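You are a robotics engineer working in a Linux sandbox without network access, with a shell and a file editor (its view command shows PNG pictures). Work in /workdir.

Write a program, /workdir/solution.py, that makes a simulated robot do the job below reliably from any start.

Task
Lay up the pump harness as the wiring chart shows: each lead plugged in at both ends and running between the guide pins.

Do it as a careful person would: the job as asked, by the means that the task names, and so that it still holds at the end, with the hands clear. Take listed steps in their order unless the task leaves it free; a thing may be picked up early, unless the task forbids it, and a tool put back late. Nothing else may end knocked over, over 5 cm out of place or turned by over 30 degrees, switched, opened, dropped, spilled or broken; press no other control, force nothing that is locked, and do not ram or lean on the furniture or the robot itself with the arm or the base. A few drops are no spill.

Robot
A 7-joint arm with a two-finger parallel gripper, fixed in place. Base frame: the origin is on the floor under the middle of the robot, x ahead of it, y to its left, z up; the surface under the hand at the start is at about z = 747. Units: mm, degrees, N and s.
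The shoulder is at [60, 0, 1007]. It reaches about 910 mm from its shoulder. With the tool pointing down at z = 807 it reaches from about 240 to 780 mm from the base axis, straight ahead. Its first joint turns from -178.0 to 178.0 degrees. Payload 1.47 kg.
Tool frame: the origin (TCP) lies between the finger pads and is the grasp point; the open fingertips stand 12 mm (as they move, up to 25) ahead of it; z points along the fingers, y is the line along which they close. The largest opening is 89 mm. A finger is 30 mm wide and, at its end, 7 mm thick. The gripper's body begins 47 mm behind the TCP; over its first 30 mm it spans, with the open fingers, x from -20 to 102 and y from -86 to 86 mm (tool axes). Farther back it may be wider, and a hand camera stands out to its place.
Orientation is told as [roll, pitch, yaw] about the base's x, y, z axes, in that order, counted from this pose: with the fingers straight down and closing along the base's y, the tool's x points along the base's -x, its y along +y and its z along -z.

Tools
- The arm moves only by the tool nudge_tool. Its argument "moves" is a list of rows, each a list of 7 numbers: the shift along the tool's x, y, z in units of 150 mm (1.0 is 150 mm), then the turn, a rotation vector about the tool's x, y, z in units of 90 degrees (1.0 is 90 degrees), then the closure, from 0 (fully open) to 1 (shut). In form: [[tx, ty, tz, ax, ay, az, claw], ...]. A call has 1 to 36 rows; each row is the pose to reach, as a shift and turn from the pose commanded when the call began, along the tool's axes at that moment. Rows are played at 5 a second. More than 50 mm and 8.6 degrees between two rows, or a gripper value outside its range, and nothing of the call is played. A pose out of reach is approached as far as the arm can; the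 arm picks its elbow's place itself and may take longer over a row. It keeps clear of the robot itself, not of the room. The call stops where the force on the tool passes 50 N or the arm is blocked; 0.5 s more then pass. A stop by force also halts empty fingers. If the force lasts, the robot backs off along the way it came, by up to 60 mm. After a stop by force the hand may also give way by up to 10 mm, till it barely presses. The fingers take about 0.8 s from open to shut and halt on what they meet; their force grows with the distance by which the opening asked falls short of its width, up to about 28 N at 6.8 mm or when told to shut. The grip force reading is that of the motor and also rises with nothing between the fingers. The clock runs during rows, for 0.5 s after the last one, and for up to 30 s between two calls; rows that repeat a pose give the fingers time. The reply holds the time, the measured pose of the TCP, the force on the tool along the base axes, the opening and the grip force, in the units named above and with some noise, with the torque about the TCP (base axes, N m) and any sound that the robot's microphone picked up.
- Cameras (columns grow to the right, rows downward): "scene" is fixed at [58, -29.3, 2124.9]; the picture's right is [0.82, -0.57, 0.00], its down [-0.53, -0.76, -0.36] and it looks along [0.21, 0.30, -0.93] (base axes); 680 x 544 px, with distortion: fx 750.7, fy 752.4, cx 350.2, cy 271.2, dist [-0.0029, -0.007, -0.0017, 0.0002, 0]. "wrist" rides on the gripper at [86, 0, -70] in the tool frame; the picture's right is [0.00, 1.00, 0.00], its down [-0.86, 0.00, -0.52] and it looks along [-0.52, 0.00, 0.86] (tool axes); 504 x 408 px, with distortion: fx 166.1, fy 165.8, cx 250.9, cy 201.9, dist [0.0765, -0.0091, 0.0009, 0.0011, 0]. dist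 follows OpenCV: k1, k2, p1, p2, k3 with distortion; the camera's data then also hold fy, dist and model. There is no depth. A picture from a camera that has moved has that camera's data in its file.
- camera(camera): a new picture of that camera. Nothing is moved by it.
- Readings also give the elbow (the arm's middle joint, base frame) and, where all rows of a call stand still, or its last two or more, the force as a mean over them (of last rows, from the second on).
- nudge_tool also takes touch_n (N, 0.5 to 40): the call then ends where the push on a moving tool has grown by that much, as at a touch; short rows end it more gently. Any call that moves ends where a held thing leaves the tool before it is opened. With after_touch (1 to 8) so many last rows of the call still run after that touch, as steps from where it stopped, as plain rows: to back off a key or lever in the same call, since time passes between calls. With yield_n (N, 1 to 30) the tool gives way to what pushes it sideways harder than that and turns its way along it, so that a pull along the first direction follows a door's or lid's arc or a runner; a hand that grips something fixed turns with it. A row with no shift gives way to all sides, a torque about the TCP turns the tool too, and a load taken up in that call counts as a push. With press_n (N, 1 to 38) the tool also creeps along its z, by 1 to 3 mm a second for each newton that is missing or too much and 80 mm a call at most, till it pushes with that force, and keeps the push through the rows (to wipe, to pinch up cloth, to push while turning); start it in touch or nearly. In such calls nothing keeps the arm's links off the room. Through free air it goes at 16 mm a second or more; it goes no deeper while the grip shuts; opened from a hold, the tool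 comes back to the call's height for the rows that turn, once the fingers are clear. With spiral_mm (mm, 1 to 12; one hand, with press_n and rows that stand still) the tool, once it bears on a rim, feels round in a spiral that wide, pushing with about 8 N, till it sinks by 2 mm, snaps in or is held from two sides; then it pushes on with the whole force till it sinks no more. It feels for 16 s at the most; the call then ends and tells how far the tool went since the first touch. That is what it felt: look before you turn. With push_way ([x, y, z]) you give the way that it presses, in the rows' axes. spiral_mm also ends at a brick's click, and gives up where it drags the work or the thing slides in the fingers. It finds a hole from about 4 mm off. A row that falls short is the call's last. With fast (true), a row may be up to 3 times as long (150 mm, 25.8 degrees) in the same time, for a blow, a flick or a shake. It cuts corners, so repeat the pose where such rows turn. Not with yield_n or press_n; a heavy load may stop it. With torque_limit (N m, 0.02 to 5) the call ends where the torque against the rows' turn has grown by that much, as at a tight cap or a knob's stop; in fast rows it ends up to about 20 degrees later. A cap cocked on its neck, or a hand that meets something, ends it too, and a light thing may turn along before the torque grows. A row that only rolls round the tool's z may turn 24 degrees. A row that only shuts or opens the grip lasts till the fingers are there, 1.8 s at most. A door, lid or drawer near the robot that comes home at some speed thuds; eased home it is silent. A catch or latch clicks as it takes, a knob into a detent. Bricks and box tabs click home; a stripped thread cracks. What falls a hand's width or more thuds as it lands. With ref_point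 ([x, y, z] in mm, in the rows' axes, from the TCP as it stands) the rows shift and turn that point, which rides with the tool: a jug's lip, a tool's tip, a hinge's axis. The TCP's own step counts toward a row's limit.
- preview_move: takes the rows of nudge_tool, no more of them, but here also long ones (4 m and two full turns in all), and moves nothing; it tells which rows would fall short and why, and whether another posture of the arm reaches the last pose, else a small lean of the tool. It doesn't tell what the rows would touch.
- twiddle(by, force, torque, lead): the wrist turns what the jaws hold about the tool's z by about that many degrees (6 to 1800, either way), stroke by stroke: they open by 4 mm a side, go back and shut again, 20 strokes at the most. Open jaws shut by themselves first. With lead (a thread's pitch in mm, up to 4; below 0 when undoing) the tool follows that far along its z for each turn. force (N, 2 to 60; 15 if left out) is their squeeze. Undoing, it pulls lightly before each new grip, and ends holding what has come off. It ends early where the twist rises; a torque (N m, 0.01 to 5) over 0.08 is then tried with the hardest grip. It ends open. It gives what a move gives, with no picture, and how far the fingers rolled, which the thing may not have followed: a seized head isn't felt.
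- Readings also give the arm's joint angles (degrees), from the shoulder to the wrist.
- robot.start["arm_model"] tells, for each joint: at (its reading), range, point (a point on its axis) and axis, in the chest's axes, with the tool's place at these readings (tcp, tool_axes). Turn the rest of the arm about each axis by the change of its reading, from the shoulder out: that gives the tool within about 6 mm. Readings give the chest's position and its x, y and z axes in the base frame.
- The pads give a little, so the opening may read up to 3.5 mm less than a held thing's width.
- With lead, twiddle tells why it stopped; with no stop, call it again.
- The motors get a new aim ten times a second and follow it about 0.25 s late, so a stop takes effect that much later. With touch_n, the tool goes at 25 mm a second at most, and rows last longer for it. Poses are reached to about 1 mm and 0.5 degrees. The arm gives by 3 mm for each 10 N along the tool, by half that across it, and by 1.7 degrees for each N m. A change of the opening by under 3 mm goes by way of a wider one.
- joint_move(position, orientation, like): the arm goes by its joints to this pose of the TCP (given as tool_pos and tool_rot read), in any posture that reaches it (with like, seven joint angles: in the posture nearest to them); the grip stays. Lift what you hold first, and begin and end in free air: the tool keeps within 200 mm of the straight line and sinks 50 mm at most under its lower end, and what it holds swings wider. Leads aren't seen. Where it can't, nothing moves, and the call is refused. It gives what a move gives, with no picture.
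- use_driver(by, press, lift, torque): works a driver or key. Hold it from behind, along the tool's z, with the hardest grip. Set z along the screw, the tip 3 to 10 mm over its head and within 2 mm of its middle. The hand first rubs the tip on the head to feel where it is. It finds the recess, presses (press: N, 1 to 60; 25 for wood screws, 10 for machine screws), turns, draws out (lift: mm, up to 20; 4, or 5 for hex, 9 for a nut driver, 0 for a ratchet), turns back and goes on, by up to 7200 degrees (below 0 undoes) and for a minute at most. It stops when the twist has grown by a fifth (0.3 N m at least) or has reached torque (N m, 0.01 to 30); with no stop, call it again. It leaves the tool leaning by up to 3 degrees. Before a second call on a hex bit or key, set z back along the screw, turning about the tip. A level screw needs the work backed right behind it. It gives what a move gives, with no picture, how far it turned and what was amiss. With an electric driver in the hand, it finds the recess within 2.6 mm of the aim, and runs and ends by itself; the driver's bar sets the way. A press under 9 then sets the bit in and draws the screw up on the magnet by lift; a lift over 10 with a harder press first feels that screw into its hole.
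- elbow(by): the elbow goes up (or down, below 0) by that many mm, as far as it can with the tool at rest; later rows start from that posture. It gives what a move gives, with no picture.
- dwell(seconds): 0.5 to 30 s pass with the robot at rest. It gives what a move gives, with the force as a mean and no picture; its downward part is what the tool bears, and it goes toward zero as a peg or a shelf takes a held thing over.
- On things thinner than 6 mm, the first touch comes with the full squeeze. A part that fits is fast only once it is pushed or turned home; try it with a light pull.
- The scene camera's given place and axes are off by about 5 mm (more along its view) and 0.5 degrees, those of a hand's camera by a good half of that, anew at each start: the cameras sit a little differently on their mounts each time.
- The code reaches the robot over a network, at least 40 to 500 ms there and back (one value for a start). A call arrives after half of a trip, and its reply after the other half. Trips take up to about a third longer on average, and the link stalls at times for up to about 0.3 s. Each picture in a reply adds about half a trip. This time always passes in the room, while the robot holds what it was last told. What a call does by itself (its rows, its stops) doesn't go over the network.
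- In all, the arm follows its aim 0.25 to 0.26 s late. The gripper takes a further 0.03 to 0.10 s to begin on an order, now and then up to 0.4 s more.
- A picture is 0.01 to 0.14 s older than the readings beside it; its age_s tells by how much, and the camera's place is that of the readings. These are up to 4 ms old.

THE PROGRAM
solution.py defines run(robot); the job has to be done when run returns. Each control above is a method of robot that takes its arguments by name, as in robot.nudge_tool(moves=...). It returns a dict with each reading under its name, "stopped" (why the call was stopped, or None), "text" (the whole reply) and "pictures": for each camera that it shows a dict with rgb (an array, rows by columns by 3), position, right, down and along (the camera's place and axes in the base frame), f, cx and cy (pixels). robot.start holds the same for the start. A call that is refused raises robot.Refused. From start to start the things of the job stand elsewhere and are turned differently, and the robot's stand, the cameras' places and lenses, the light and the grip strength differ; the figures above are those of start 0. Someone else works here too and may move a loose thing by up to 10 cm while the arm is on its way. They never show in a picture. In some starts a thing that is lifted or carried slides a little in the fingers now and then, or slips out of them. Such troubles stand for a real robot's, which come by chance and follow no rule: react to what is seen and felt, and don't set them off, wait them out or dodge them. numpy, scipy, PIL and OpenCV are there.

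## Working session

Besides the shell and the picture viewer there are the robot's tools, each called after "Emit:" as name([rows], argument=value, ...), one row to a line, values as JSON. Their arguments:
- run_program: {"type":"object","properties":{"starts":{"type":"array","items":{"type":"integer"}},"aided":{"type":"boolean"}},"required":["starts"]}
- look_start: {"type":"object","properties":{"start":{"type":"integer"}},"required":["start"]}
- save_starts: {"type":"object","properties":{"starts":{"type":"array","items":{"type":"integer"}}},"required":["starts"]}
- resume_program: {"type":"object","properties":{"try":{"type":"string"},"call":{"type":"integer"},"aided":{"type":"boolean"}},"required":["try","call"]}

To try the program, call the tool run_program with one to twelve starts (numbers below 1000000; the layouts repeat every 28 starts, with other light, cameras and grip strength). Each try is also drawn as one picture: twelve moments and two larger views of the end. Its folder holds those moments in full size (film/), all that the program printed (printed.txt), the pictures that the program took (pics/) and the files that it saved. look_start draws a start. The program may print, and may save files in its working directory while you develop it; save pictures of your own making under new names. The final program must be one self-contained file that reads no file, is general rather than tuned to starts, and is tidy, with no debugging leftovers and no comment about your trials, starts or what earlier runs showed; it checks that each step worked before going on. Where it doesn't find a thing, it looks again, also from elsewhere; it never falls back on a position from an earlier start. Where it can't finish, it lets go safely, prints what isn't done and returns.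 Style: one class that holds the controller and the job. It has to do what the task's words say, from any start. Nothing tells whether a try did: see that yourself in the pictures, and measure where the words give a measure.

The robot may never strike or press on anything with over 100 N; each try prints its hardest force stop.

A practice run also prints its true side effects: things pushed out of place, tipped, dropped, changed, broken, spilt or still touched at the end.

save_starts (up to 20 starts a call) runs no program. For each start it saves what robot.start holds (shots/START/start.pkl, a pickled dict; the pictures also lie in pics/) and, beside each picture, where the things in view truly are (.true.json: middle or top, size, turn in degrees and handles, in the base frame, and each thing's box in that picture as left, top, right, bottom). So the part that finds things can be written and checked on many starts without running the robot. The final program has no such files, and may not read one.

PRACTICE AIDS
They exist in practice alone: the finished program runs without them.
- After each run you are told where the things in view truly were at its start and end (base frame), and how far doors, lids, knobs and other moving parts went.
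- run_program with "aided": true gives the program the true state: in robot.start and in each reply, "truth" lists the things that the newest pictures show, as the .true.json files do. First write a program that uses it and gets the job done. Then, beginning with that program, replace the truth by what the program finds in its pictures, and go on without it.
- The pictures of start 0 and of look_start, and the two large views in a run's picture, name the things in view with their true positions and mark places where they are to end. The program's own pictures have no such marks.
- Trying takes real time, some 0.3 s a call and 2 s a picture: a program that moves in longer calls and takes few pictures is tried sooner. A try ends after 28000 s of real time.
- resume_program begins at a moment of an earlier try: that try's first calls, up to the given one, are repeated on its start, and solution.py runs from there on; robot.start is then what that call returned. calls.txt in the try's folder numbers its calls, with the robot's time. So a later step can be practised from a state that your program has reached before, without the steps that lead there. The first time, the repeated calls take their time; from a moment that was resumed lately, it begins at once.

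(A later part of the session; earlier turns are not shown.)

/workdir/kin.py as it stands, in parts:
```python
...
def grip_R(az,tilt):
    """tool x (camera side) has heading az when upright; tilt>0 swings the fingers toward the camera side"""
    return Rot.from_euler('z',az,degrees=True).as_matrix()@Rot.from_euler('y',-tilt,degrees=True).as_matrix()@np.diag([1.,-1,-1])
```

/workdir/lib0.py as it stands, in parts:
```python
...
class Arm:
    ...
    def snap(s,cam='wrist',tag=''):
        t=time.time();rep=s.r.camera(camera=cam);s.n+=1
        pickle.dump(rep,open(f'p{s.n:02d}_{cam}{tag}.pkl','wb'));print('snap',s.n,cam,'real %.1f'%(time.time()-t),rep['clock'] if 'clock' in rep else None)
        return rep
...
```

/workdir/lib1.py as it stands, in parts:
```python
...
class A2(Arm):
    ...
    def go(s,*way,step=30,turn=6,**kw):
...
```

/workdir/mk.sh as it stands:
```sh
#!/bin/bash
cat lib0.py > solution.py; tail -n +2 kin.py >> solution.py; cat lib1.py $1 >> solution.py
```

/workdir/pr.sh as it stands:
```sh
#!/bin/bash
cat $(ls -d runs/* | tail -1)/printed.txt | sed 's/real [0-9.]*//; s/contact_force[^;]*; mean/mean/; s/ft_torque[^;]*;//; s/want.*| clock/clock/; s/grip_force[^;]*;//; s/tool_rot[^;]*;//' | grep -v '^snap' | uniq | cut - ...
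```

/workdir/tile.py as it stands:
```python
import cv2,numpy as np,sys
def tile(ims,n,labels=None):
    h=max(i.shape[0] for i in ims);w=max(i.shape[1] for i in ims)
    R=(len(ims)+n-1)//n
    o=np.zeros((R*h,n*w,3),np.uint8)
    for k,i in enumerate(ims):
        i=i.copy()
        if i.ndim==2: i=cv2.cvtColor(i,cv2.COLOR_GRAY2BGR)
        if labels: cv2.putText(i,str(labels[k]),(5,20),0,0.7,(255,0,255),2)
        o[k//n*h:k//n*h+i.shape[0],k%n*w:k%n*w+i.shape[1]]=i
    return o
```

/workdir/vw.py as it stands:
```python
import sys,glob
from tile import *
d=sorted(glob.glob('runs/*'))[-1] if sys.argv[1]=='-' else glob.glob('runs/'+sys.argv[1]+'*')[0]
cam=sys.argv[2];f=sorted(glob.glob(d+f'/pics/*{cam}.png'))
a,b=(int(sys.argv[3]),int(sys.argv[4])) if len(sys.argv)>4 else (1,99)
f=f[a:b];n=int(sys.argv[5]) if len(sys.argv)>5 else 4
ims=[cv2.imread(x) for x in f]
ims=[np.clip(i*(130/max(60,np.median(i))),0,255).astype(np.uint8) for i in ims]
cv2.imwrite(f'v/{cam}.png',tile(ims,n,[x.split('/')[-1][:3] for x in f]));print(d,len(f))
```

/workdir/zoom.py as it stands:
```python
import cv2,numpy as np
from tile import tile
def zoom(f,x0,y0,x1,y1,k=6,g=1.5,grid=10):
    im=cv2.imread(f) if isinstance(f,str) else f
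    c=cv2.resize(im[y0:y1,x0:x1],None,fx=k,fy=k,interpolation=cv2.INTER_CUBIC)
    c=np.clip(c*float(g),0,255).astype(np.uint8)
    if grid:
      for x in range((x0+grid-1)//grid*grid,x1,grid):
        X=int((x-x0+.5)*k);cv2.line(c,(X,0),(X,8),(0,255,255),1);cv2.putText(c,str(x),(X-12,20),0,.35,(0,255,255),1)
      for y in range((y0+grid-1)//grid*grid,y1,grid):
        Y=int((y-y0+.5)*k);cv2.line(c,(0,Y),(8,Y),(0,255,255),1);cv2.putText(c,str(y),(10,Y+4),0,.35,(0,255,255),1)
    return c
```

Emit:
run_program(starts=[4], aided=true)

```text
start 4: the program ran to its end; ended at 407 s after 198 calls; force stops 0; side effects: none; picture: runs/011_start4/film.png
truly, at the start (base frame, mm): red harness lead middle [444.0, 287.0, 743.0]; red harness plug middle [311.0, 285.0, 746.0], turned -80.0 degrees; red harness plug middle [318.0, 241.0, 746.0], turned -80.0 degrees; blue harness lead middle [506.0, -259.0, 743.0]; blue harness plug middle [369.0, -265.0, 746.0], turned -67.0 degrees; blue harness plug middle [387.0, -305.0, 746.0], turned -67.0 degrees; yellow harness lead middle [585.0, -416.0, 743.0]; yellow harness plug middle [459.0, -371.0, 746.0], turned -100.0 degrees; yellow harness plug middle [452.0, -415.0, 746.0], turned -100.0 degrees; green harness lead middle [555.0, 395.0, 743.0]; green harness plug middle [424.0, 369.0, 746.0], turned -69.0 degrees; green harness plug middle [439.0, 328.0, 746.0], turned -69.0 degrees; black harness lead middle [436.0, 175.0, 743.0]; black harness plug middle [302.0, 182.0, 746.0], turned -83.0 degrees; black harness plug middle [307.0, 138.0, 746.0], turned -83.0 degrees
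truly, at the end (base frame, mm): red harness lead middle [499.0, -49.0, 809.0]; red harness plug middle [552.0, 85.0, 788.0], turned 180.0 degrees; red harness plug middle [437.0, -185.0, 785.0], turned 180.0 degrees; blue harness lead middle [491.0, -78.0, 789.0]; blue harness plug middle [513.0, 84.0, 786.0], turned -1.0 degrees; blue harness plug middle [551.0, -184.0, 786.0], turned -1.0 degrees; yellow harness lead middle [505.0, -61.0, 828.0]; yellow harness plug middle [475.0, 85.0, 785.0], turned 180.0 degrees; yellow harness plug middle [414.0, -165.0, 786.0], turned -40.0 degrees; green harness lead middle [499.0, -33.0, 803.0]; green harness plug middle [437.0, 86.0, 786.0], turned 138.0 degrees; green harness plug middle [513.0, -186.0, 786.0], turned 0.0 degrees; black harness lead middle [474.0, -39.0, 811.0]; black harness plug middle [399.0, 86.0, 786.0], turned 92.0 degrees; black harness plug middle [475.0, -185.0, 786.0], turned 1.0 degrees; wiring chart middle [811.0, 17.0, 873.0], turned -89.0 degrees
s: [400.0, -251.8, 815.5] ; tool_rot: [1.0, 80.1, -89.1] ; contact_force: [-0.2, -0.1, -0.4] ; ft_torque: [-0.03, 0.0, -0.05] ; opening: 12.8 ; grip_force: 27.9 ; joint angles: [81.9, -83.3, -115.9, 79.9, -6.7, 105.6, -118.7]
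GO 6 {} real 3.4 want [ 399.  -207.2  808.1] [  0.  80. -90.] | clock: 390.1 ; tool_pos: [400.2, -208.0, 808.1] ; tool_rot: [0.9, 80.1, -89.2] ; contact_force: [-0.1, -0.1, 0.5] ; ft_torque: [-0.05, 0.01, -0.05] ; opening: 12.8 ; grip_force: 27.8 ; joint angles: [78.3, -81.7, -116.1, 91.9, -6.7, 97.5, -118.4]
GO 2 {} real 1.3 want [ 399.  -207.2  806.1] [  0.  80. -90.] | clock: 391.1 ; tool_pos: [399.5, -207.0, 805.8] ; tool_rot: [0.9, 80.1, -89.2] ; contact_force: [0.1, 0.3, 0.0] ; ft_torque: [0.02, -0.01, -0.03] ; opening: 12.8 ; grip_force: 27.8 ; joint angles: [78.3, -81.9, -116.2, 92.1, -6.9, 97.3, -118.5]
GO 3 {'press_n': 20, 'spiral_mm': 5, 'push_way': [-0.9848077530122079, 0.0, 0.17364817766693041]} real 12.3 want [ 399.  -207.2  806.1] [  0.  80. -90.] | clock: 398.6 ; tool_pos: [400.3, -214.1, 788.8] ; tool_rot: [0.6, 85.7, -90.0] ; contact_force: [-0.4, 0.5, 0.0] ; mean force: [-0.32, -2.2, 10.0] ; ft_torque: [0.03, 0.02, -0.03] ; opening: 11.9 ; grip_force: 27.6 ; joint angles: [80.4, -87.7, -117.5, 85.3, -6.1, 101.7, -118.9] ; the tool went since the first touch: [1.1, -6.9, -14.5] ; stopped in row 3: it sank and bears again, or is held from two sides; the commanded pose is now the measured one
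GO 2 {} real 2.6 want [ 400.3 -214.1  788.8] [  0.6  85.7 -90. ] | clock: 399.8 ; tool_pos: [400.3, -214.1, 788.8] ; tool_rot: [0.4, 85.7, -90.2] ; contact_force: [0.4, 0.4, 0.0] ; mean force: [-0.33, 0.02, 0.11] ; ft_torque: [0.02, -0.02, 0.01] ; opening: 25.0 ; grip_force: 0.0 ; joint angles: [80.4, -87.7, -117.5, 85.2, -6.1, 101.7, -118.9]
snap 36 wrist real 1.3 None
GO 7 {} real 5.2 want [ 399.8 -264.   922.5] [  0.6  85.7 -90. ] | clock: 402.0 ; tool_pos: [399.8, -263.6, 923.1] ; tool_rot: [-0.2, 85.6, -90.8] ; contact_force: [-0.1, 0.0, -0.6] ; ft_torque: [-0.03, -0.01, 0.04] ; opening: 24.8 ; grip_force: 0.0 ; joint angles: [79.5, -79.5, -108.9, 78.8, 2.6, 112.5, -109.4]
GO 21 {} real 7.2 want [385. -50. 900.] [  0.  31. 180.] | clock: 406.8 ; tool_pos: [385.9, -50.5, 899.2] ; tool_rot: [0.2, 31.1, 179.9] ; contact_force: [-0.4, -0.1, 0.1] ; ft_torque: [-0.01, -0.01, -0.03] ; opening: 24.8 ; grip_force: 0.1 ; joint angles: [-8.2, -42.4, -0.4, 176.9, 15.1, 15.2, -22.0]
snap 37 wrist real 1.4 None
snap 38 scene real 1.0 None
```

```bash
cd /workdir; python3 vw.py - wrist 1 30 5; ./pr.sh | grep -E "press|stopped|plug|array" | cut -c1-330
```

```text
runs/011_start4 22
blue [(array([ 387., -305.,  746.]), np.float64(22.833654177917545)), (array([ 369., -265.,  746.]), np.float64(21.80140948635181))]
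GO 3 {'press_n': 20, 'spiral_mm': 5, 'push_way': [-0.9848077530122079, 0.0, 0.17364817766693041]}  clock: 26.6 ; tool_pos: [551.3, -209.2, 793.7] ;  mean force: [-0.31, -1.04, 9.06] ;  opening: 11.9 ;  joint angles: [-43.3, 82.8, -6.2, 38.8, 60.2, 124.9, -137.2] ; the tool went since the first touch: [0.2, -1.0, -7.8] ; heard: s
[(array([ 365., -247.,  746.]), np.float64(8.530765609948133))]
GO 3 {'press_n': 20, 'spiral_mm': 5, 'push_way': [-0.9848077530122079, 0.0, 0.17364817766693041]}  clock: 71.0 ; tool_pos: [513.0, 110.3, 793.7] ;  mean force: [-0.31, 1.45, 8.51] ;  opening: 12.1 ;  joint angles: [-99.7, -79.5, 124.2, 88.6, -9.4, 86.2, 123.2] ; the tool went since the first touch: [-0.4, 3.2, -11.3] ; heard: sn
red [(array([318., 241., 746.]), np.float64(10.784297867562602)), (array([311., 285., 746.]), np.float64(8.530765609948133))]
GO 3 {'press_n': 20, 'spiral_mm': 5, 'push_way': [-0.9848077530122079, 0.0, 0.17364817766693041]}  clock: 109.6 ; tool_pos: [551.7, 109.5, 795.7] ;  mean force: [-0.17, 1.41, 9.59] ;  opening: 11.8 ;  joint angles: [41.4, 64.7, -5.8, 73.9, -51.8, 107.5, 143.7] ; the tool went since the first touch: [0.6, 2.4, -5.9] ; stopped in 
[(array([318., 218., 746.]), np.float64(-31.429565614838516))]
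GO 3 {'press_n': 20, 'spiral_mm': 5, 'push_way': [-0.9848077530122079, 0.0, 0.17364817766693041]}  clock: 157.9 ; tool_pos: [437.4, -208.2, 793.6] ;  mean force: [-0.94, -0.37, 8.36] ;  opening: 11.8 ;  joint angles: [81.7, -102.3, -101.8, 80.0, -20.4, 104.3, -105.7] ; the tool went since the first touch: [0.2, -1.8, -7.5] ; hea
black [(array([307., 138., 746.]), np.float64(8.13010235415598)), (array([302., 182., 746.]), np.float64(5.440332031005506))]
GO 3 {'press_n': 20, 'spiral_mm': 5, 'push_way': [-0.9848077530122079, 0.0, 0.17364817766693041]}  clock: 195.3 ; tool_pos: [475.3, -207.8, 792.1] ;  mean force: [-1.14, 0.56, 8.15] ;  opening: 12.1 ;  joint angles: [92.8, -93.3, -111.6, 71.4, -8.6, 103.2, -114.3] ; the tool went since the first touch: [0.1, -1.4, -7.7] ; heard:
[(array([321., 128., 747.]), np.float64(-57.094757077012105))]
GO 3 {'press_n': 20, 'spiral_mm': 5, 'push_way': [-0.9848077530122079, 0.0, 0.17364817766693041]}  clock: 241.0 ; tool_pos: [399.0, 109.5, 794.0] ;  mean force: [-1.08, 1.46, 8.35] ;  opening: 12.2 ;  joint angles: [15.5, 56.0, 36.9, 103.9, -58.9, 121.8, 176.0] ; the tool went since the first touch: [0.1, 1.2, -7.6] ; heard: sna
green [(array([439., 328., 746.]), np.float64(21.80140948635181)), (array([424., 369., 746.]), np.float64(22.833654177917545))]
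GO 3 {'press_n': 20, 'spiral_mm': 5, 'push_way': [-0.9848077530122079, 0.0, 0.17364817766693041]}  clock: 273.6 ; tool_pos: [513.1, -208.6, 793.1] ;  mean force: [-1.07, -1.06, 8.7] ;  opening: 11.8 ;  joint angles: [101.0, -94.3, -111.9, 61.0, -5.8, 105.1, -114.3] ; the tool went since the first touch: [0.1, -1.6, -7.3] ; heard
[(array([471., 197., 748.]), np.float64(-63.43494882292201))]
GO 3 {'press_n': 20, 'spiral_mm': 5, 'push_way': [-0.9848077530122079, 0.0, 0.17364817766693041]}  clock: 320.4 ; tool_pos: [436.9, 111.5, 793.4] ;  mean force: [-0.19, 1.55, 9.19] ;  opening: 12.1 ;  joint angles: [51.7, 52.2, -7.9, 99.6, -42.8, 102.3, 156.4] ; the tool went since the first touch: [-0.1, 4.5, -10.0] ; heard: sn
yellow [(array([ 452., -415.,  746.]), np.float64(-8.530765609948133)), (array([ 459., -371.,  746.]), np.float64(-10.784297867562602))]
GO 3 {'press_n': 20, 'spiral_mm': 5, 'push_way': [-0.9848077530122079, 0.0, 0.17364817766693041]}  clock: 351.8 ; tool_pos: [474.9, 109.2, 792.6] ;  mean force: [-1.31, 1.38, 8.24] ;  opening: 12.1 ;  joint angles: [55.3, 55.3, -16.8, 94.4, -39.8, 97.7, 149.7] ; the tool went since the first touch: [0.1, 1.1, -7.8] ; heard: snap
[(array([ 481., -284.,  752.]), np.float64(71.56505117707799))]
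GO 3 {'press_n': 20, 'spiral_mm': 5, 'push_way': [-0.9848077530122079, 0.0, 0.17364817766693041]}  clock: 398.6 ; tool_pos: [400.3, -214.1, 788.8] ;  mean force: [-0.32, -2.2, 10.0] ;  opening: 11.9 ;  joint angles: [80.4, -87.7, -117.5, 85.3, -6.1, 101.7, -118.9] ; the tool went since the first touch: [1.1, -6.9, -14.5] ; stopp
```

View /workdir/v/wrist.png

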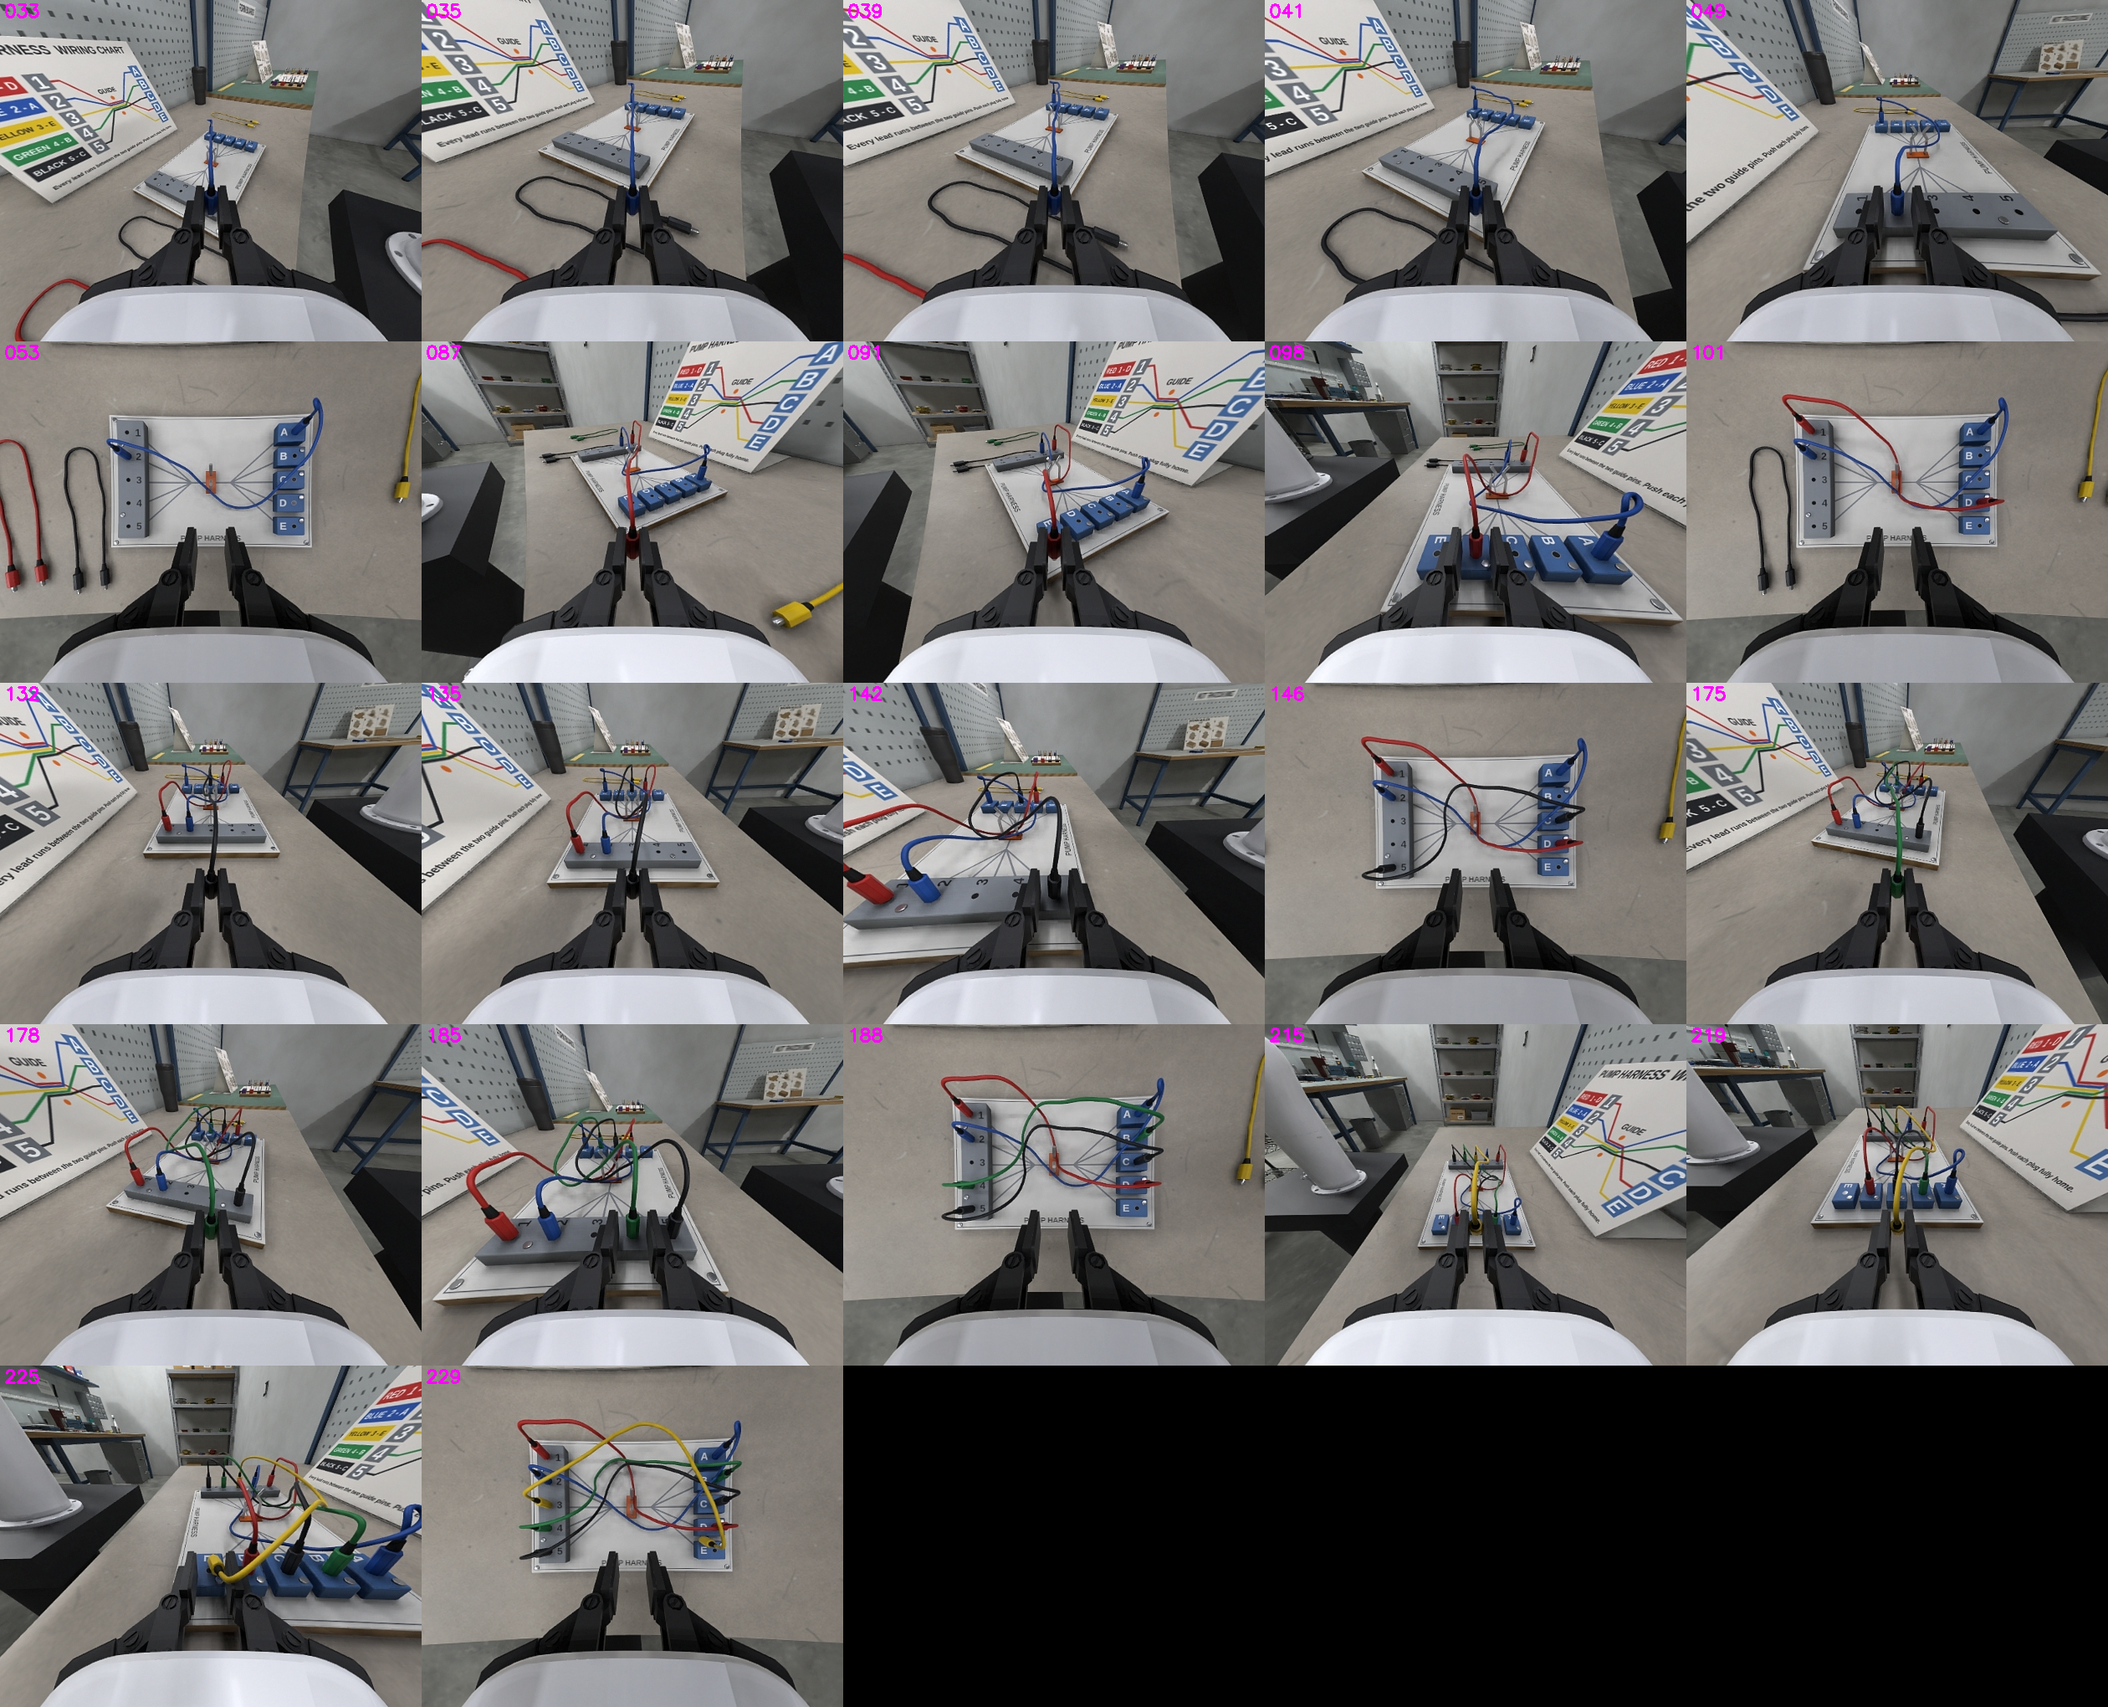

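View /workdir/runs/011_start4/film.png

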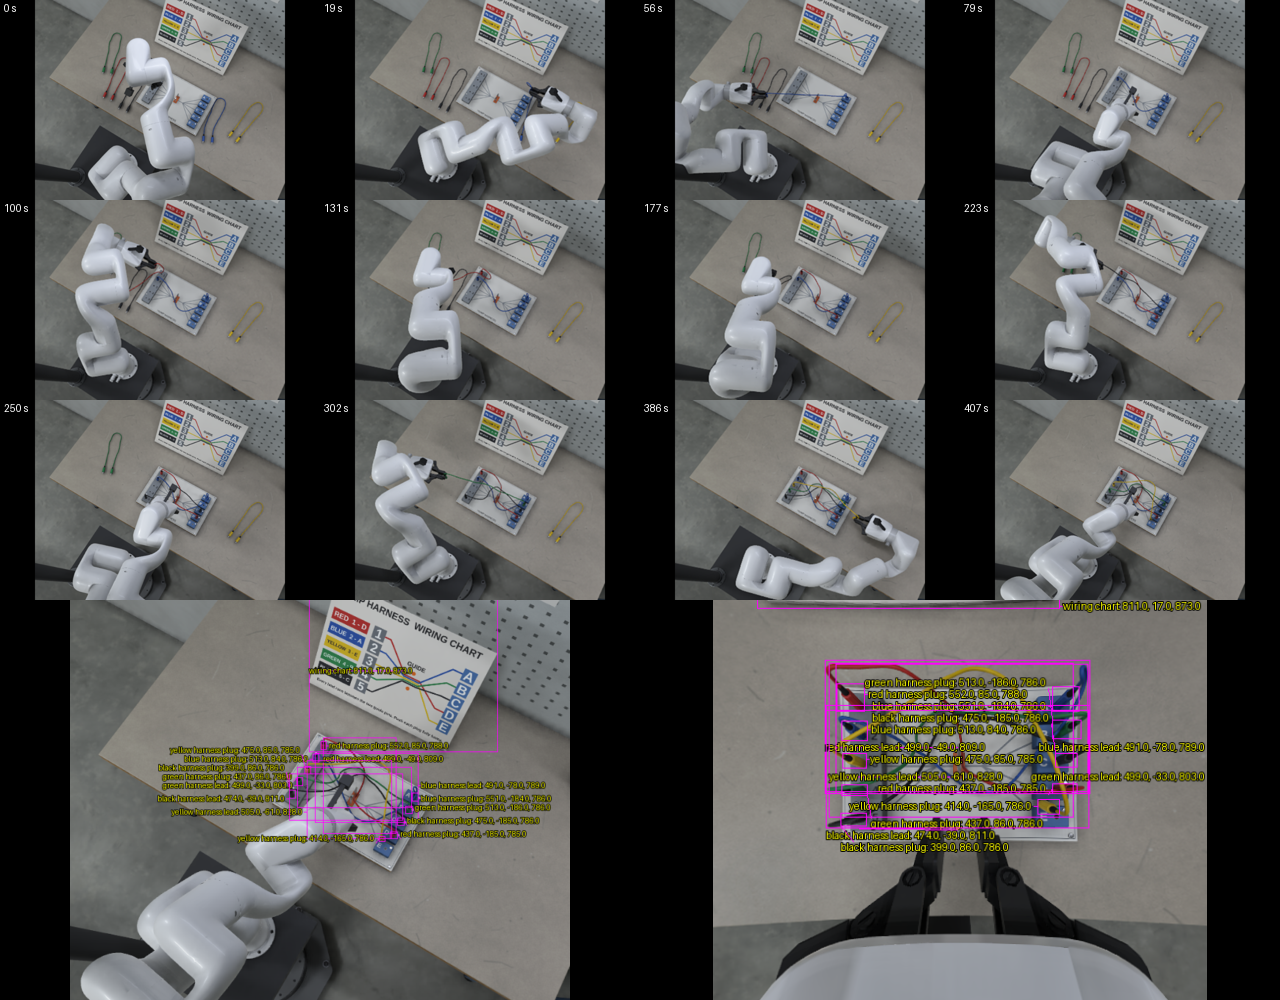

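```bash
cd /workdir; grep -n "press_n" runs/011_start4/printed.txt | sed -n 3p | cut -c1-900; sed -n '140,150p;186,190p' runs/011_start4/calls.txt | cut -c1-150
cat > e7.py <<'E'
G=np.array([475,-50,0.])
def campose(o,az,tilt):
    R=grip_R(az,tilt);return np.array(o,float)-R@np.array([86,0,-70.]),R
def run(robot):
    a=A2(robot)
    for o,az,t in (((-120,0,1000),0,40),((-40,110,1000),0,25),((60,0,1010),0,5),((-40,-110,1000),0,25),((-30,0,1000),0,20),((-170,0,940),0,60)):
        p,R=campose(G+o,az,t);a.go((p,R,1.));a.snap()
E
./mk.sh e7.py
```

```text
58:GO 3 {'press_n': 20, 'spiral_mm': 5, 'push_way': [-0.9848077530122079, 0.0, 0.17364817766693041]} real 6.4 want [551.  107.2 806.1] [-0. 80. 90.] | clock: 109.6 ; tool_pos: [551.7, 109.5, 795.7] ; tool_rot: [9.6, 84.4, 98.4] ; contact_force: [1.5, 0.1, 1.3] ; mean force: [-0.17, 1.41, 9.59] ; ft_torque: [-0.03, 0.04, 0.03] ; opening: 11.8 ; grip_force: 27.9 ; joint angles: [41.4, 64.7, -5.8, 73.9, -51.8, 107.5, 143.7] ; the tool went since the first touch: [0.6, 2.4, -5.9] ; stopped in row 3: it sank and bears again, or is held from two sides; the commanded pose is now the measured one
140 290.7 s nudge_tool
141 292.1 s nudge_tool
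142 293.3 s nudge_tool
143 295.5 s nudge_tool
144 300.1 s nudge_tool
145 301.8 s nudge_tool
146 305.0 s nudge_tool
147 305.1 s camera
148 306.6 s nudge_tool
149 308.2 s nudge_tool
150 308.3 s camera
186 382.9 s nudge_tool
187 385.5 s nudge_tool
188 385.6 s camera
189 388.2 s nudge_tool
190 390.1 s nudge_tool
```

```bash
cd /workdir; grep camera runs/011_start4/calls.txt | tr '\n' ';'; ls runs/011_start4/pics | tr '\n' ' '
```

```text
4 5.4 s camera;18 38.1 s camera;26 52.9 s camera;28 56.3 s camera;29 56.5 s camera;31 58.0 s camera;33 59.8 s camera;39 72.3 s camera;42 79.5 s camera;43 79.6 s camera;45 80.6 s camera;60 122.7 s camera;70 145.3 s camera;73 148.5 s camera;79 159.2 s camera;82 166.2 s camera;83 166.4 s camera;85 167.5 s camera;100 209.0 s camera;109 227.9 s camera;112 231.1 s camera;118 242.3 s camera;121 249.3 s camera;122 249.5 s camera;124 250.5 s camera;138 286.2 s camera;147 305.1 s camera;150 308.3 s camera;156 321.7 s camera;159 328.7 s camera;160 328.9 s camera;162 329.9 s camera;176 364.6 s camera;185 381.4 s camera;188 385.6 s camera;194 399.9 s camera;197 406.9 s camera;198 407.1 s camera;000_scene.json 000_scene.png 000_wrist.json 000_wrist.png 005_scene.json 005_scene.png 023_scene.json 023_scene.png 033_wrist.json 033_wrist.png 035_wrist.json 035_wrist.png 037_scene.json 037_scene.png 039_wrist.json 039_wrist.png 041_wrist.json 041_wrist.png 049_wrist.json 049_wrist.png 053_wrist.json 053_wrist.png 054_scene.json 054_scene.png 056_scene.json 056_scene.png 075_scene.json 075_scene.png 087_wrist.json 087_wrist.png 091_wrist.json 091_wrist.png 098_wrist.json 098_wrist.png 101_wrist.json 101_wrist.png 102_scene.json 102_scene.png 104_scene.json 104_scene.png 122_scene.json 122_scene.png 132_wrist.json 132_wrist.png 135_wrist.json 135_wrist.png 142_wrist.json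 142_wrist.png 146_wrist.json 146_wrist.png 147_scene.json 147_scene.png 149_scene.json 149_scene.png 165_scene.json 165_scene.png 175_wrist.json 175_wrist.png 178_wrist.json 178_wrist.png 185_wrist.json 185_wrist.png 188_wrist.json 188_wrist.png 189_scene.json 189_scene.png 191_scene.json 191_scene.png 206_scene.json 206_scene.png 215_wrist.json 215_wrist.png 219_wrist.json 219_wrist.png 225_wrist.json 225_wrist.png 229_wrist.json 229_wrist.png 230_scene.json 230_scene.png 
```

Emit:
resume_program(try="011_start4", call=160, aided=true)

```text
start 4: the program ran to its end; ended at 425 s after 12 calls; force stops 5, the hardest at 65 N; side effects: none; picture: runs/012_start4/film.png
truly, at the start (base frame, mm): red harness lead middle [444.0, 287.0, 743.0]; red harness plug middle [311.0, 285.0, 746.0], turned -80.0 degrees; red harness plug middle [318.0, 241.0, 746.0], turned -80.0 degrees; blue harness lead middle [506.0, -259.0, 743.0]; blue harness plug middle [369.0, -265.0, 746.0], turned -67.0 degrees; blue harness plug middle [387.0, -305.0, 746.0], turned -67.0 degrees; yellow harness lead middle [585.0, -416.0, 743.0]; yellow harness plug middle [459.0, -371.0, 746.0], turned -100.0 degrees; yellow harness plug middle [452.0, -415.0, 746.0], turned -100.0 degrees; green harness lead middle [555.0, 395.0, 743.0]; green harness plug middle [424.0, 369.0, 746.0], turned -69.0 degrees; green harness plug middle [439.0, 328.0, 746.0], turned -69.0 degrees; black harness lead middle [436.0, 175.0, 743.0]; black harness plug middle [302.0, 182.0, 746.0], turned -83.0 degrees; black harness plug middle [307.0, 138.0, 746.0], turned -83.0 degrees
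truly, at the end (base frame, mm): red harness lead middle [442.0, 280.0, 743.0]; red harness plug middle [304.0, 284.0, 746.0], turned -84.0 degrees; red harness plug middle [318.0, 241.0, 746.0], turned -83.0 degrees; blue harness lead middle [439.0, -133.0, 782.0]; blue harness plug middle [298.0, 13.0, 747.0], turned 0.0 degrees; blue harness plug middle [551.0, -184.0, 786.0], turned -1.0 degrees; yellow harness lead middle [592.0, -417.0, 743.0]; yellow harness plug middle [473.0, -382.0, 746.0], turned -89.0 degrees; yellow harness plug middle [452.0, -415.0, 746.0], turned -100.0 degrees; green harness lead middle [555.0, 395.0, 743.0]; green harness plug middle [424.0, 369.0, 746.0], turned -69.0 degrees; green harness plug middle [439.0, 328.0, 746.0], turned -69.0 degrees; black harness lead middle [429.0, 205.0, 743.0]; black harness plug middle [299.0, 189.0, 746.0], turned -70.0 degrees; black harness plug middle [307.0, 144.0, 746.0], turned -77.0 degrees
GO 4 {} real 1.5 want [334.1 -50.  891.1] [  0.  40. 180.] | clock: 415.0 ; tool_pos: [356.1, -51.2, 892.2] ; tool_rot: [0.1, 38.1, -179.8] ; contact_force: [-0.3, -0.1, 0.0] ; ft_torque: [-0.01, 0.0, -0.02] ; opening: 0.0 ; grip_force: 22.5 ; joint angles: [23.1, -92.1, -72.6, 181.2, -90.0, 57.4, 29.0] ; out of reach, approached as far as the arm can: row 4 (row 4: joint 4 at its end (1 is at the shoulder); short by 21.0 mm and 2.0 degrees) ; stops so far: 5, the hardest at 65 N
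snap 1 wrist real 1.7 None
GO 4 {} real 1.7 want [386.6  60.  900.2] [  0.  25. 180.] | clock: 417.3 ; tool_pos: [385.7, 58.4, 899.6] ; tool_rot: [0.3, 24.9, -179.7] ; contact_force: [0.3, 0.1, -0.7] ; ft_torque: [0.01, -0.02, 0.0] ; opening: 0.0 ; grip_force: 22.8 ; joint angles: [69.3, -68.5, -57.3, 164.8, -76.2, 64.7, 63.6] ; stops so far: 5, the hardest at 65 N
snap 2 wrist real 1.1 None
GO 5 {} real 2.0 want [455.4 -50.  932.8] [  0.   5. 180.] | clock: 419.9 ; tool_pos: [455.4, -49.6, 931.6] ; tool_rot: [-0.1, 4.9, -179.7] ; contact_force: [0.6, 0.2, 0.0] ; ft_torque: [-0.03, 0.02, 0.01] ; opening: 0.0 ; grip_force: 22.4 ; joint angles: [79.3, -62.2, -68.4, 134.3, -58.6, 80.8, 37.4] ; stops so far: 5, the hardest at 65 N
snap 3 wrist real 1.9 None
GO 5 {} real 1.5 want [ 386.6 -160.   900.2] [  0.  25. 180.] | clock: 421.7 ; tool_pos: [385.8, -159.8, 899.7] ; tool_rot: [0.3, 24.8, -179.8] ; contact_force: [0.9, -0.1, -0.4] ; ft_torque: [0.01, 0.0, 0.0] ; opening: 0.0 ; grip_force: 22.8 ; joint angles: [40.9, -85.8, -70.4, 156.9, -78.9, 70.3, 20.2] ; stops so far: 5, the hardest at 65 N
snap 4 wrist real 1.2 None
GO 4 {} real 1.3 want [388.1 -50.  904.8] [  0.  20. 180.] | clock: 423.4 ; tool_pos: [387.1, -49.4, 904.1] ; tool_rot: [0.2, 20.0, 179.9] ; contact_force: [0.8, 0.0, 0.6] ; ft_torque: [0.0, 0.0, 0.04] ; opening: 0.0 ; grip_force: 22.8 ; joint angles: [54.5, -77.4, -61.7, 160.8, -72.3, 71.4, 40.3] ; stops so far: 5, the hardest at 65 N
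snap 5 wrist real 1.2 None
GO 7 {} real 1.4 want [322.6 -50.  830.5] [  0.  60. 180.] | clock: 425.0 ; tool_pos: [357.8, -49.8, 871.2] ; tool_rot: [0.1, 37.7, -179.8] ; contact_force: [0.2, 0.4, 0.6] ; ft_torque: [-0.04, 0.04, 0.0] ; opening: 0.0 ; grip_force: 22.4 ; joint angles: [22.3, -81.1, -76.6, 181.1, -96.1, 47.2, 32.1] ; out of reach, approached as far as the arm can: row 4 (row 4: joint 4 at its end (1 is at the shoulder); short by 12.0 mm and 5.0 degrees) ; stops so far: 5, the hardest at 65 N
snap 6 wrist real 1.2 None
```

```bash
cd /workdir; python3 vw.py - wrist 0 30 4; ls $(ls -d runs/* | tail -1) $(ls -d runs/* | tail -1)/pics
```

```text
runs/012_start4 6
runs/012_start4:
calls.txt
film
film.png
p01_wrist.pkl
p02_wrist.pkl
p03_wrist.pkl
p04_wrist.pkl
p05_wrist.pkl
p06_wrist.pkl
pics
printed.txt
solution.py

runs/012_start4/pics:
192_scene.json
192_scene.png
194_wrist.json
194_wrist.png
196_wrist.json
196_wrist.png
198_wrist.json
198_wrist.png
200_wrist.json
200_wrist.png
202_wrist.json
202_wrist.png
204_wrist.json
204_wrist.png
```

```bash
cd /workdir; python3 - <<'E'
import json,glob,pickle,numpy as np
for i in list(range(32)):
    s=pickle.load(open(f'shots/{i}/start.pkl','rb'))
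    T=json.load(open(f'shots/{i}/pics/000_scene.true.json'))['things']
    z=[t['centre'][2] for t in T if 'plug' in t['name']]
    w=s['pictures']['wrist']
    print(i,z,s['tool_pos'],s['tool_rot'],np.round(s['chest position']),'f %.0f'%w['f'],w['rgb'].shape,np.round(w['dist'][:2],3), [t['centre'] for t in T if 'chart' in t['name']])
print(s['pictures']['wrist'].keys())
E
```

```text
0 [746.0, 746.0, 746.0, 746.0, 746.0, 746.0, 746.0, 746.0, 746.0, 746.0] [327.9, 372.6, 1020.7] [0.0, 0.0, 0.0] [  -0.   -0. 1007.] f 166 (408, 504, 3) [ 0.076 -0.009] [[674.0, 487.0, 873.0]]
1 [746.0, 746.0, 746.0, 746.0, 746.0, 746.0, 746.0, 746.0, 746.0, 746.0] [339.4, 195.6, 1111.0] [0.0, 0.0, 0.0] [  -0.    0. 1007.] f 166 (408, 504, 3) [ 0.076 -0.009] []
2 [746.0, 746.0, 746.0, 746.0, 746.0, 746.0, 746.0, 746.0, 746.0, 746.0] [465.7, 261.5, 1027.9] [0.0, 0.0, 0.0] [   0.    0. 1007.] f 166 (408, 504, 3) [ 0.076 -0.009] []
3 [746.0, 746.0, 746.0, 746.0, 746.0, 746.0, 746.0, 746.0, 746.0, 746.0] [379.7, 95.9, 1102.4] [0.0, 0.0, 0.0] [  -0.    0. 1007.] f 166 (408, 504, 3) [ 0.076 -0.009] []
4 [746.0, 746.0, 746.0, 746.0, 746.0, 746.0, 746.0, 746.0, 746.0, 746.0] [385.3, 68.4, 1058.2] [0.0, 0.0, 0.0] [   0.   -0. 1007.] f 166 (408, 504, 3) [ 0.076 -0.009] []
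5 [746.0, 746.0, 746.0, 746.0, 746.0, 746.0, 746.0, 746.0, 746.0, 746.0] [404.0, 157.6, 1070.2] [0.0, 0.0, 0.0] [  -0.    0. 1007.] f 166 (408, 504, 3) [ 0.076 -0.009] []
6 [746.0, 746.0, 746.0, 746.0, 746.0, 746.0, 746.0, 746.0, 746.0, 746.0] [441.9, -71.5, 1100.5] [0.0, 0.0, 0.0] [   0.   -0. 1007.] f 166 (408, 504, 3) [ 0.076 -0.009] [[714.0, 1.0, 873.0]]
7 [746.0, 746.0, 746.0, 746.0, 746.0, 746.0, 746.0, 746.0, 746.0, 746.0] [302.9, 390.1, 1046.2] [0.0, 0.0, 0.0] [  -0.    0. 1007.] f 166 (408, 504, 3) [ 0.076 -0.009] [[588.0, 633.0, 873.0]]
8 [746.0, 746.0, 746.0, 746.0, 746.0, 746.0, 746.0, 746.0, 746.0, 746.0] [461.7, 38.2, 1057.8] [0.0, 0.0, 0.0] [  -0.   -0. 1007.] f 166 (408, 504, 3) [ 0.076 -0.009] [[821.0, -77.0, 873.0]]
9 [746.0, 746.0, 746.0, 746.0, 746.0, 746.0, 746.0, 746.0, 746.0, 746.0] [531.8, -46.9, 1019.9] [0.0, 0.0, 0.0] [  -0.   -0. 1007.] f 166 (408, 504, 3) [ 0.076 -0.009] [[779.0, 28.0, 873.0]]
10 [746.0, 746.0, 746.0, 746.0, 746.0, 746.0, 746.0, 746.0, 746.0, 746.0] [443.5, -297.5, 1029.5] [0.0, 0.0, 0.1] [  -0.    0. 1007.] f 166 (408, 504, 3) [ 0.076 -0.009] []
11 [746.0, 746.0, 746.0, 746.0, 746.0, 746.0, 746.0, 746.0, 746.0, 746.0] [458.0, -68.2, 1038.2] [0.0, 0.0, 0.0] [   0.   -0. 1007.] f 166 (408, 504, 3) [ 0.076 -0.009] [[772.0, 26.0, 873.0]]
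12 [746.0, 746.0, 746.0, 746.0, 746.0, 746.0, 746.0, 746.0, 746.0, 746.0] [412.6, -209.4, 1078.9] [0.0, 0.0, 0.0] [   0.   -0. 1007.] f 166 (408, 504, 3) [ 0.076 -0.009] []
13 [746.0, 746.0, 746.0, 746.0, 746.0, 746.0, 746.0, 746.0, 746.0, 746.0] [381.0, 90.6, 1075.7] [0.0, 0.0, 0.0] [  -0.   -0. 1007.] f 166 (408, 504, 3) [ 0.076 -0.009] []
14 [746.0, 746.0, 746.0, 746.0, 746.0, 746.0, 746.0, 746.0, 746.0, 746.0] [446.0, -123.0, 1017.8] [0.0, 0.0, 0.0] [   0.   -0. 1007.] f 166 (408, 504, 3) [ 0.076 -0.009] [[755.0, 51.0, 873.0]]
15 [746.0, 746.0, 746.0, 746.0, 746.0, 747.0, 746.0, 746.0, 746.0, 746.0] [352.3, -152.0, 1116.4] [0.0, 0.0, 0.0] [   0.    0. 1007.] f 166 (408, 504, 3) [ 0.076 -0.009] []
16 [746.0, 746.0, 746.0, 746.0, 746.0, 746.0, 747.0, 746.0, 746.0, 746.0] [435.0, -158.0, 1021.6] [0.0, 0.0, 0.0] [  -0.    0. 1007.] f 166 (408, 504, 3) [ 0.076 -0.009] [[726.0, 106.0, 873.0]]
17 [746.0, 746.0, 746.0, 746.0, 746.0, 746.0, 746.0, 746.0, 746.0, 746.0] [423.7, -160.3, 1060.5] [0.0, 0.0, 0.0] [   0.   -0. 1007.] f 166 (408, 504, 3) [ 0.076 -0.009] [[755.0, 32.0, 873.0]]
18 [746.0, 746.0, 746.0, 746.0, 746.0, 746.0, 746.0, 746.0, 746.0, 746.0] [239.5, 325.4, 1008.2] [0.0, 0.0, 0.0] [   0.    0. 1007.] f 166 (408, 504, 3) [ 0.076 -0.009] []
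19 [746.0, 746.0, 746.0, 746.0, 746.0, 746.0, 746.0, 746.0, 746.0, 746.0] [362.8, -72.8, 1084.4] [0.0, -0.1, 0.1] [   0.    0. 1007.] f 166 (408, 504, 3) [ 0.076 -0.009] []
20 [746.0, 746.0, 746.0, 746.0, 746.0, 746.0, 746.0, 746.0, 746.0, 746.0] [388.9, -250.7, 1092.2] [0.0, 0.0, 0.0] [   0.    0. 1007.] f 166 (408, 504, 3) [ 0.076 -0.009] []
21 [746.0, 746.0, 746.0, 746.0, 746.0, 746.0, 746.0, 746.0, 746.0, 746.0] [390.5, 364.2, 1059.8] [0.0, 0.0, 0.0] [   0.    0. 1007.] f 166 (408, 504, 3) [ 0.076 -0.009] [[448.0, 670.0, 873.0]]
22 [746.0, 746.0, 746.0, 746.0, 746.0, 746.0, 746.0, 746.0, 746.0, 746.0] [73.3, 451.3, 1044.4] [0.0, 0.0, 0.0] [   0.   -0. 1007.] f 166 (408, 504, 3) [ 0.076 -0.009] []
23 [746.0, 746.0, 746.0, 746.0, 746.0, 746.0, 746.0, 746.0, 746.0, 746.0] [430.3, 316.2, 1061.1] [0.0, 0.0, 0.0] [   0.    0. 1007.] f 166 (408, 504, 3) [ 0.076 -0.009] [[710.0, 62.0, 873.0]]
24 [746.0, 746.0, 746.0, 746.0, 746.0, 746.0, 746.0, 746.0, 746.0, 746.0] [276.4, 319.0, 1066.0] [0.0, 0.0, 0.0] [   0.    0. 1007.] f 166 (408, 504, 3) [ 0.076 -0.009] []
25 [746.0, 746.0, 746.0, 746.0, 746.0, 746.0, 746.0, 746.0, 746.0, 746.0] [386.5, 62.6, 1054.2] [0.0, 0.0, 0.0] [   0.    0. 1007.] f 166 (408, 504, 3) [ 0.076 -0.009] []
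26 [746.0, 746.0, 746.0, 746.0, 746.0, 746.0, 746.0, 746.0, 746.0, 746.0] [66.0, 383.0, 1047.5] [0.0, 0.0, 0.0] [   0.    0. 1007.] f 166 (408, 504, 3) [ 0.076 -0.009] []
27 [746.0, 746.0, 746.0, 746.0, 746.0, 746.0, 746.0, 746.0, 746.0, 746.0] [417.0, 200.8, 1029.6] [0.0, 0.0, 0.0] [  -0.    0. 1007.] f 166 (408, 504, 3) [ 0.076 -0.009] [[702.0, 471.0, 873.0]]
28 [746.0, 746.0, 746.0, 746.0, 746.0, 746.0, 746.0, 746.0, 746.0, 746.0] [52.8, 447.5, 1101.1] [0.0, 0.0, 0.0] [   0.   -0. 1007.] f 166 (408, 504, 3) [ 0.076 -0.009] []
29 [746.0, 746.0, 746.0, 746.0, 746.0, 746.0, 746.0, 746.0, 746.0, 746.0] [-45.8, 522.0, 1028.9] [0.0, 0.0, 0.0] [  -0.    0. 1007.] f 166 (408, 504, 3) [ 0.076 -0.009] []
30 [746.0, 746.0, 746.0, 746.0, 746.0, 746.0, 746.0, 746.0, 746.0, 746.0] [417.1, 333.3, 1018.9] [0.0, 0.0, 0.0] [  -0.   -0. 1007.] f 166 (408, 504, 3) [ 0.076 -0.009] []
31 [746.0, 746.0, 746.0, 746.0, 746.0, 746.0, 746.0, 746.0, 746.0, 746.0] [454.5, 280.9, 1011.7] [0.0, 0.0, 0.0] [  -0.   -0. 1007.] f 166 (408, 504, 3) [ 0.076 -0.009] [[716.0, 481.0, 873.0]]
dict_keys(['position', 'right', 'down', 'along', 'f', 'cx', 'cy', 'fy', 'dist', 'model', 'age_s', 'rgb'])
```

```bash
cd /workdir; python3 - <<'E'
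from zoom import *
a=zoom('runs/012_start4/pics/202_wrist.png',0,180,504,408,k=3,g=1.3,grid=20)
b=zoom('runs/011_start4/pics/053_wrist.png',0,180,504,408,k=3,g=1.3,grid=20)
cv2.imwrite('v/a.png',np.vstack([a,b]))
import json;print(json.load(open('runs/012_start4/pics/202_wrist.json')))
E
```

```text
{'position': [444.3, -49.3, 1000.3], 'right': [-0.0024, -1.0, 0.0027], 'down': [-0.9815, 0.0029, 0.1915], 'along': [-0.1915, -0.0022, -0.9815], 'f': 166.1, 'cx': 250.9, 'cy': 201.9, 'fy': 165.8, 'dist': [0.0765, -0.0091, 0.0009, 0.0011, 0], 'model': 'radial', 'age_s': 0.022}
```

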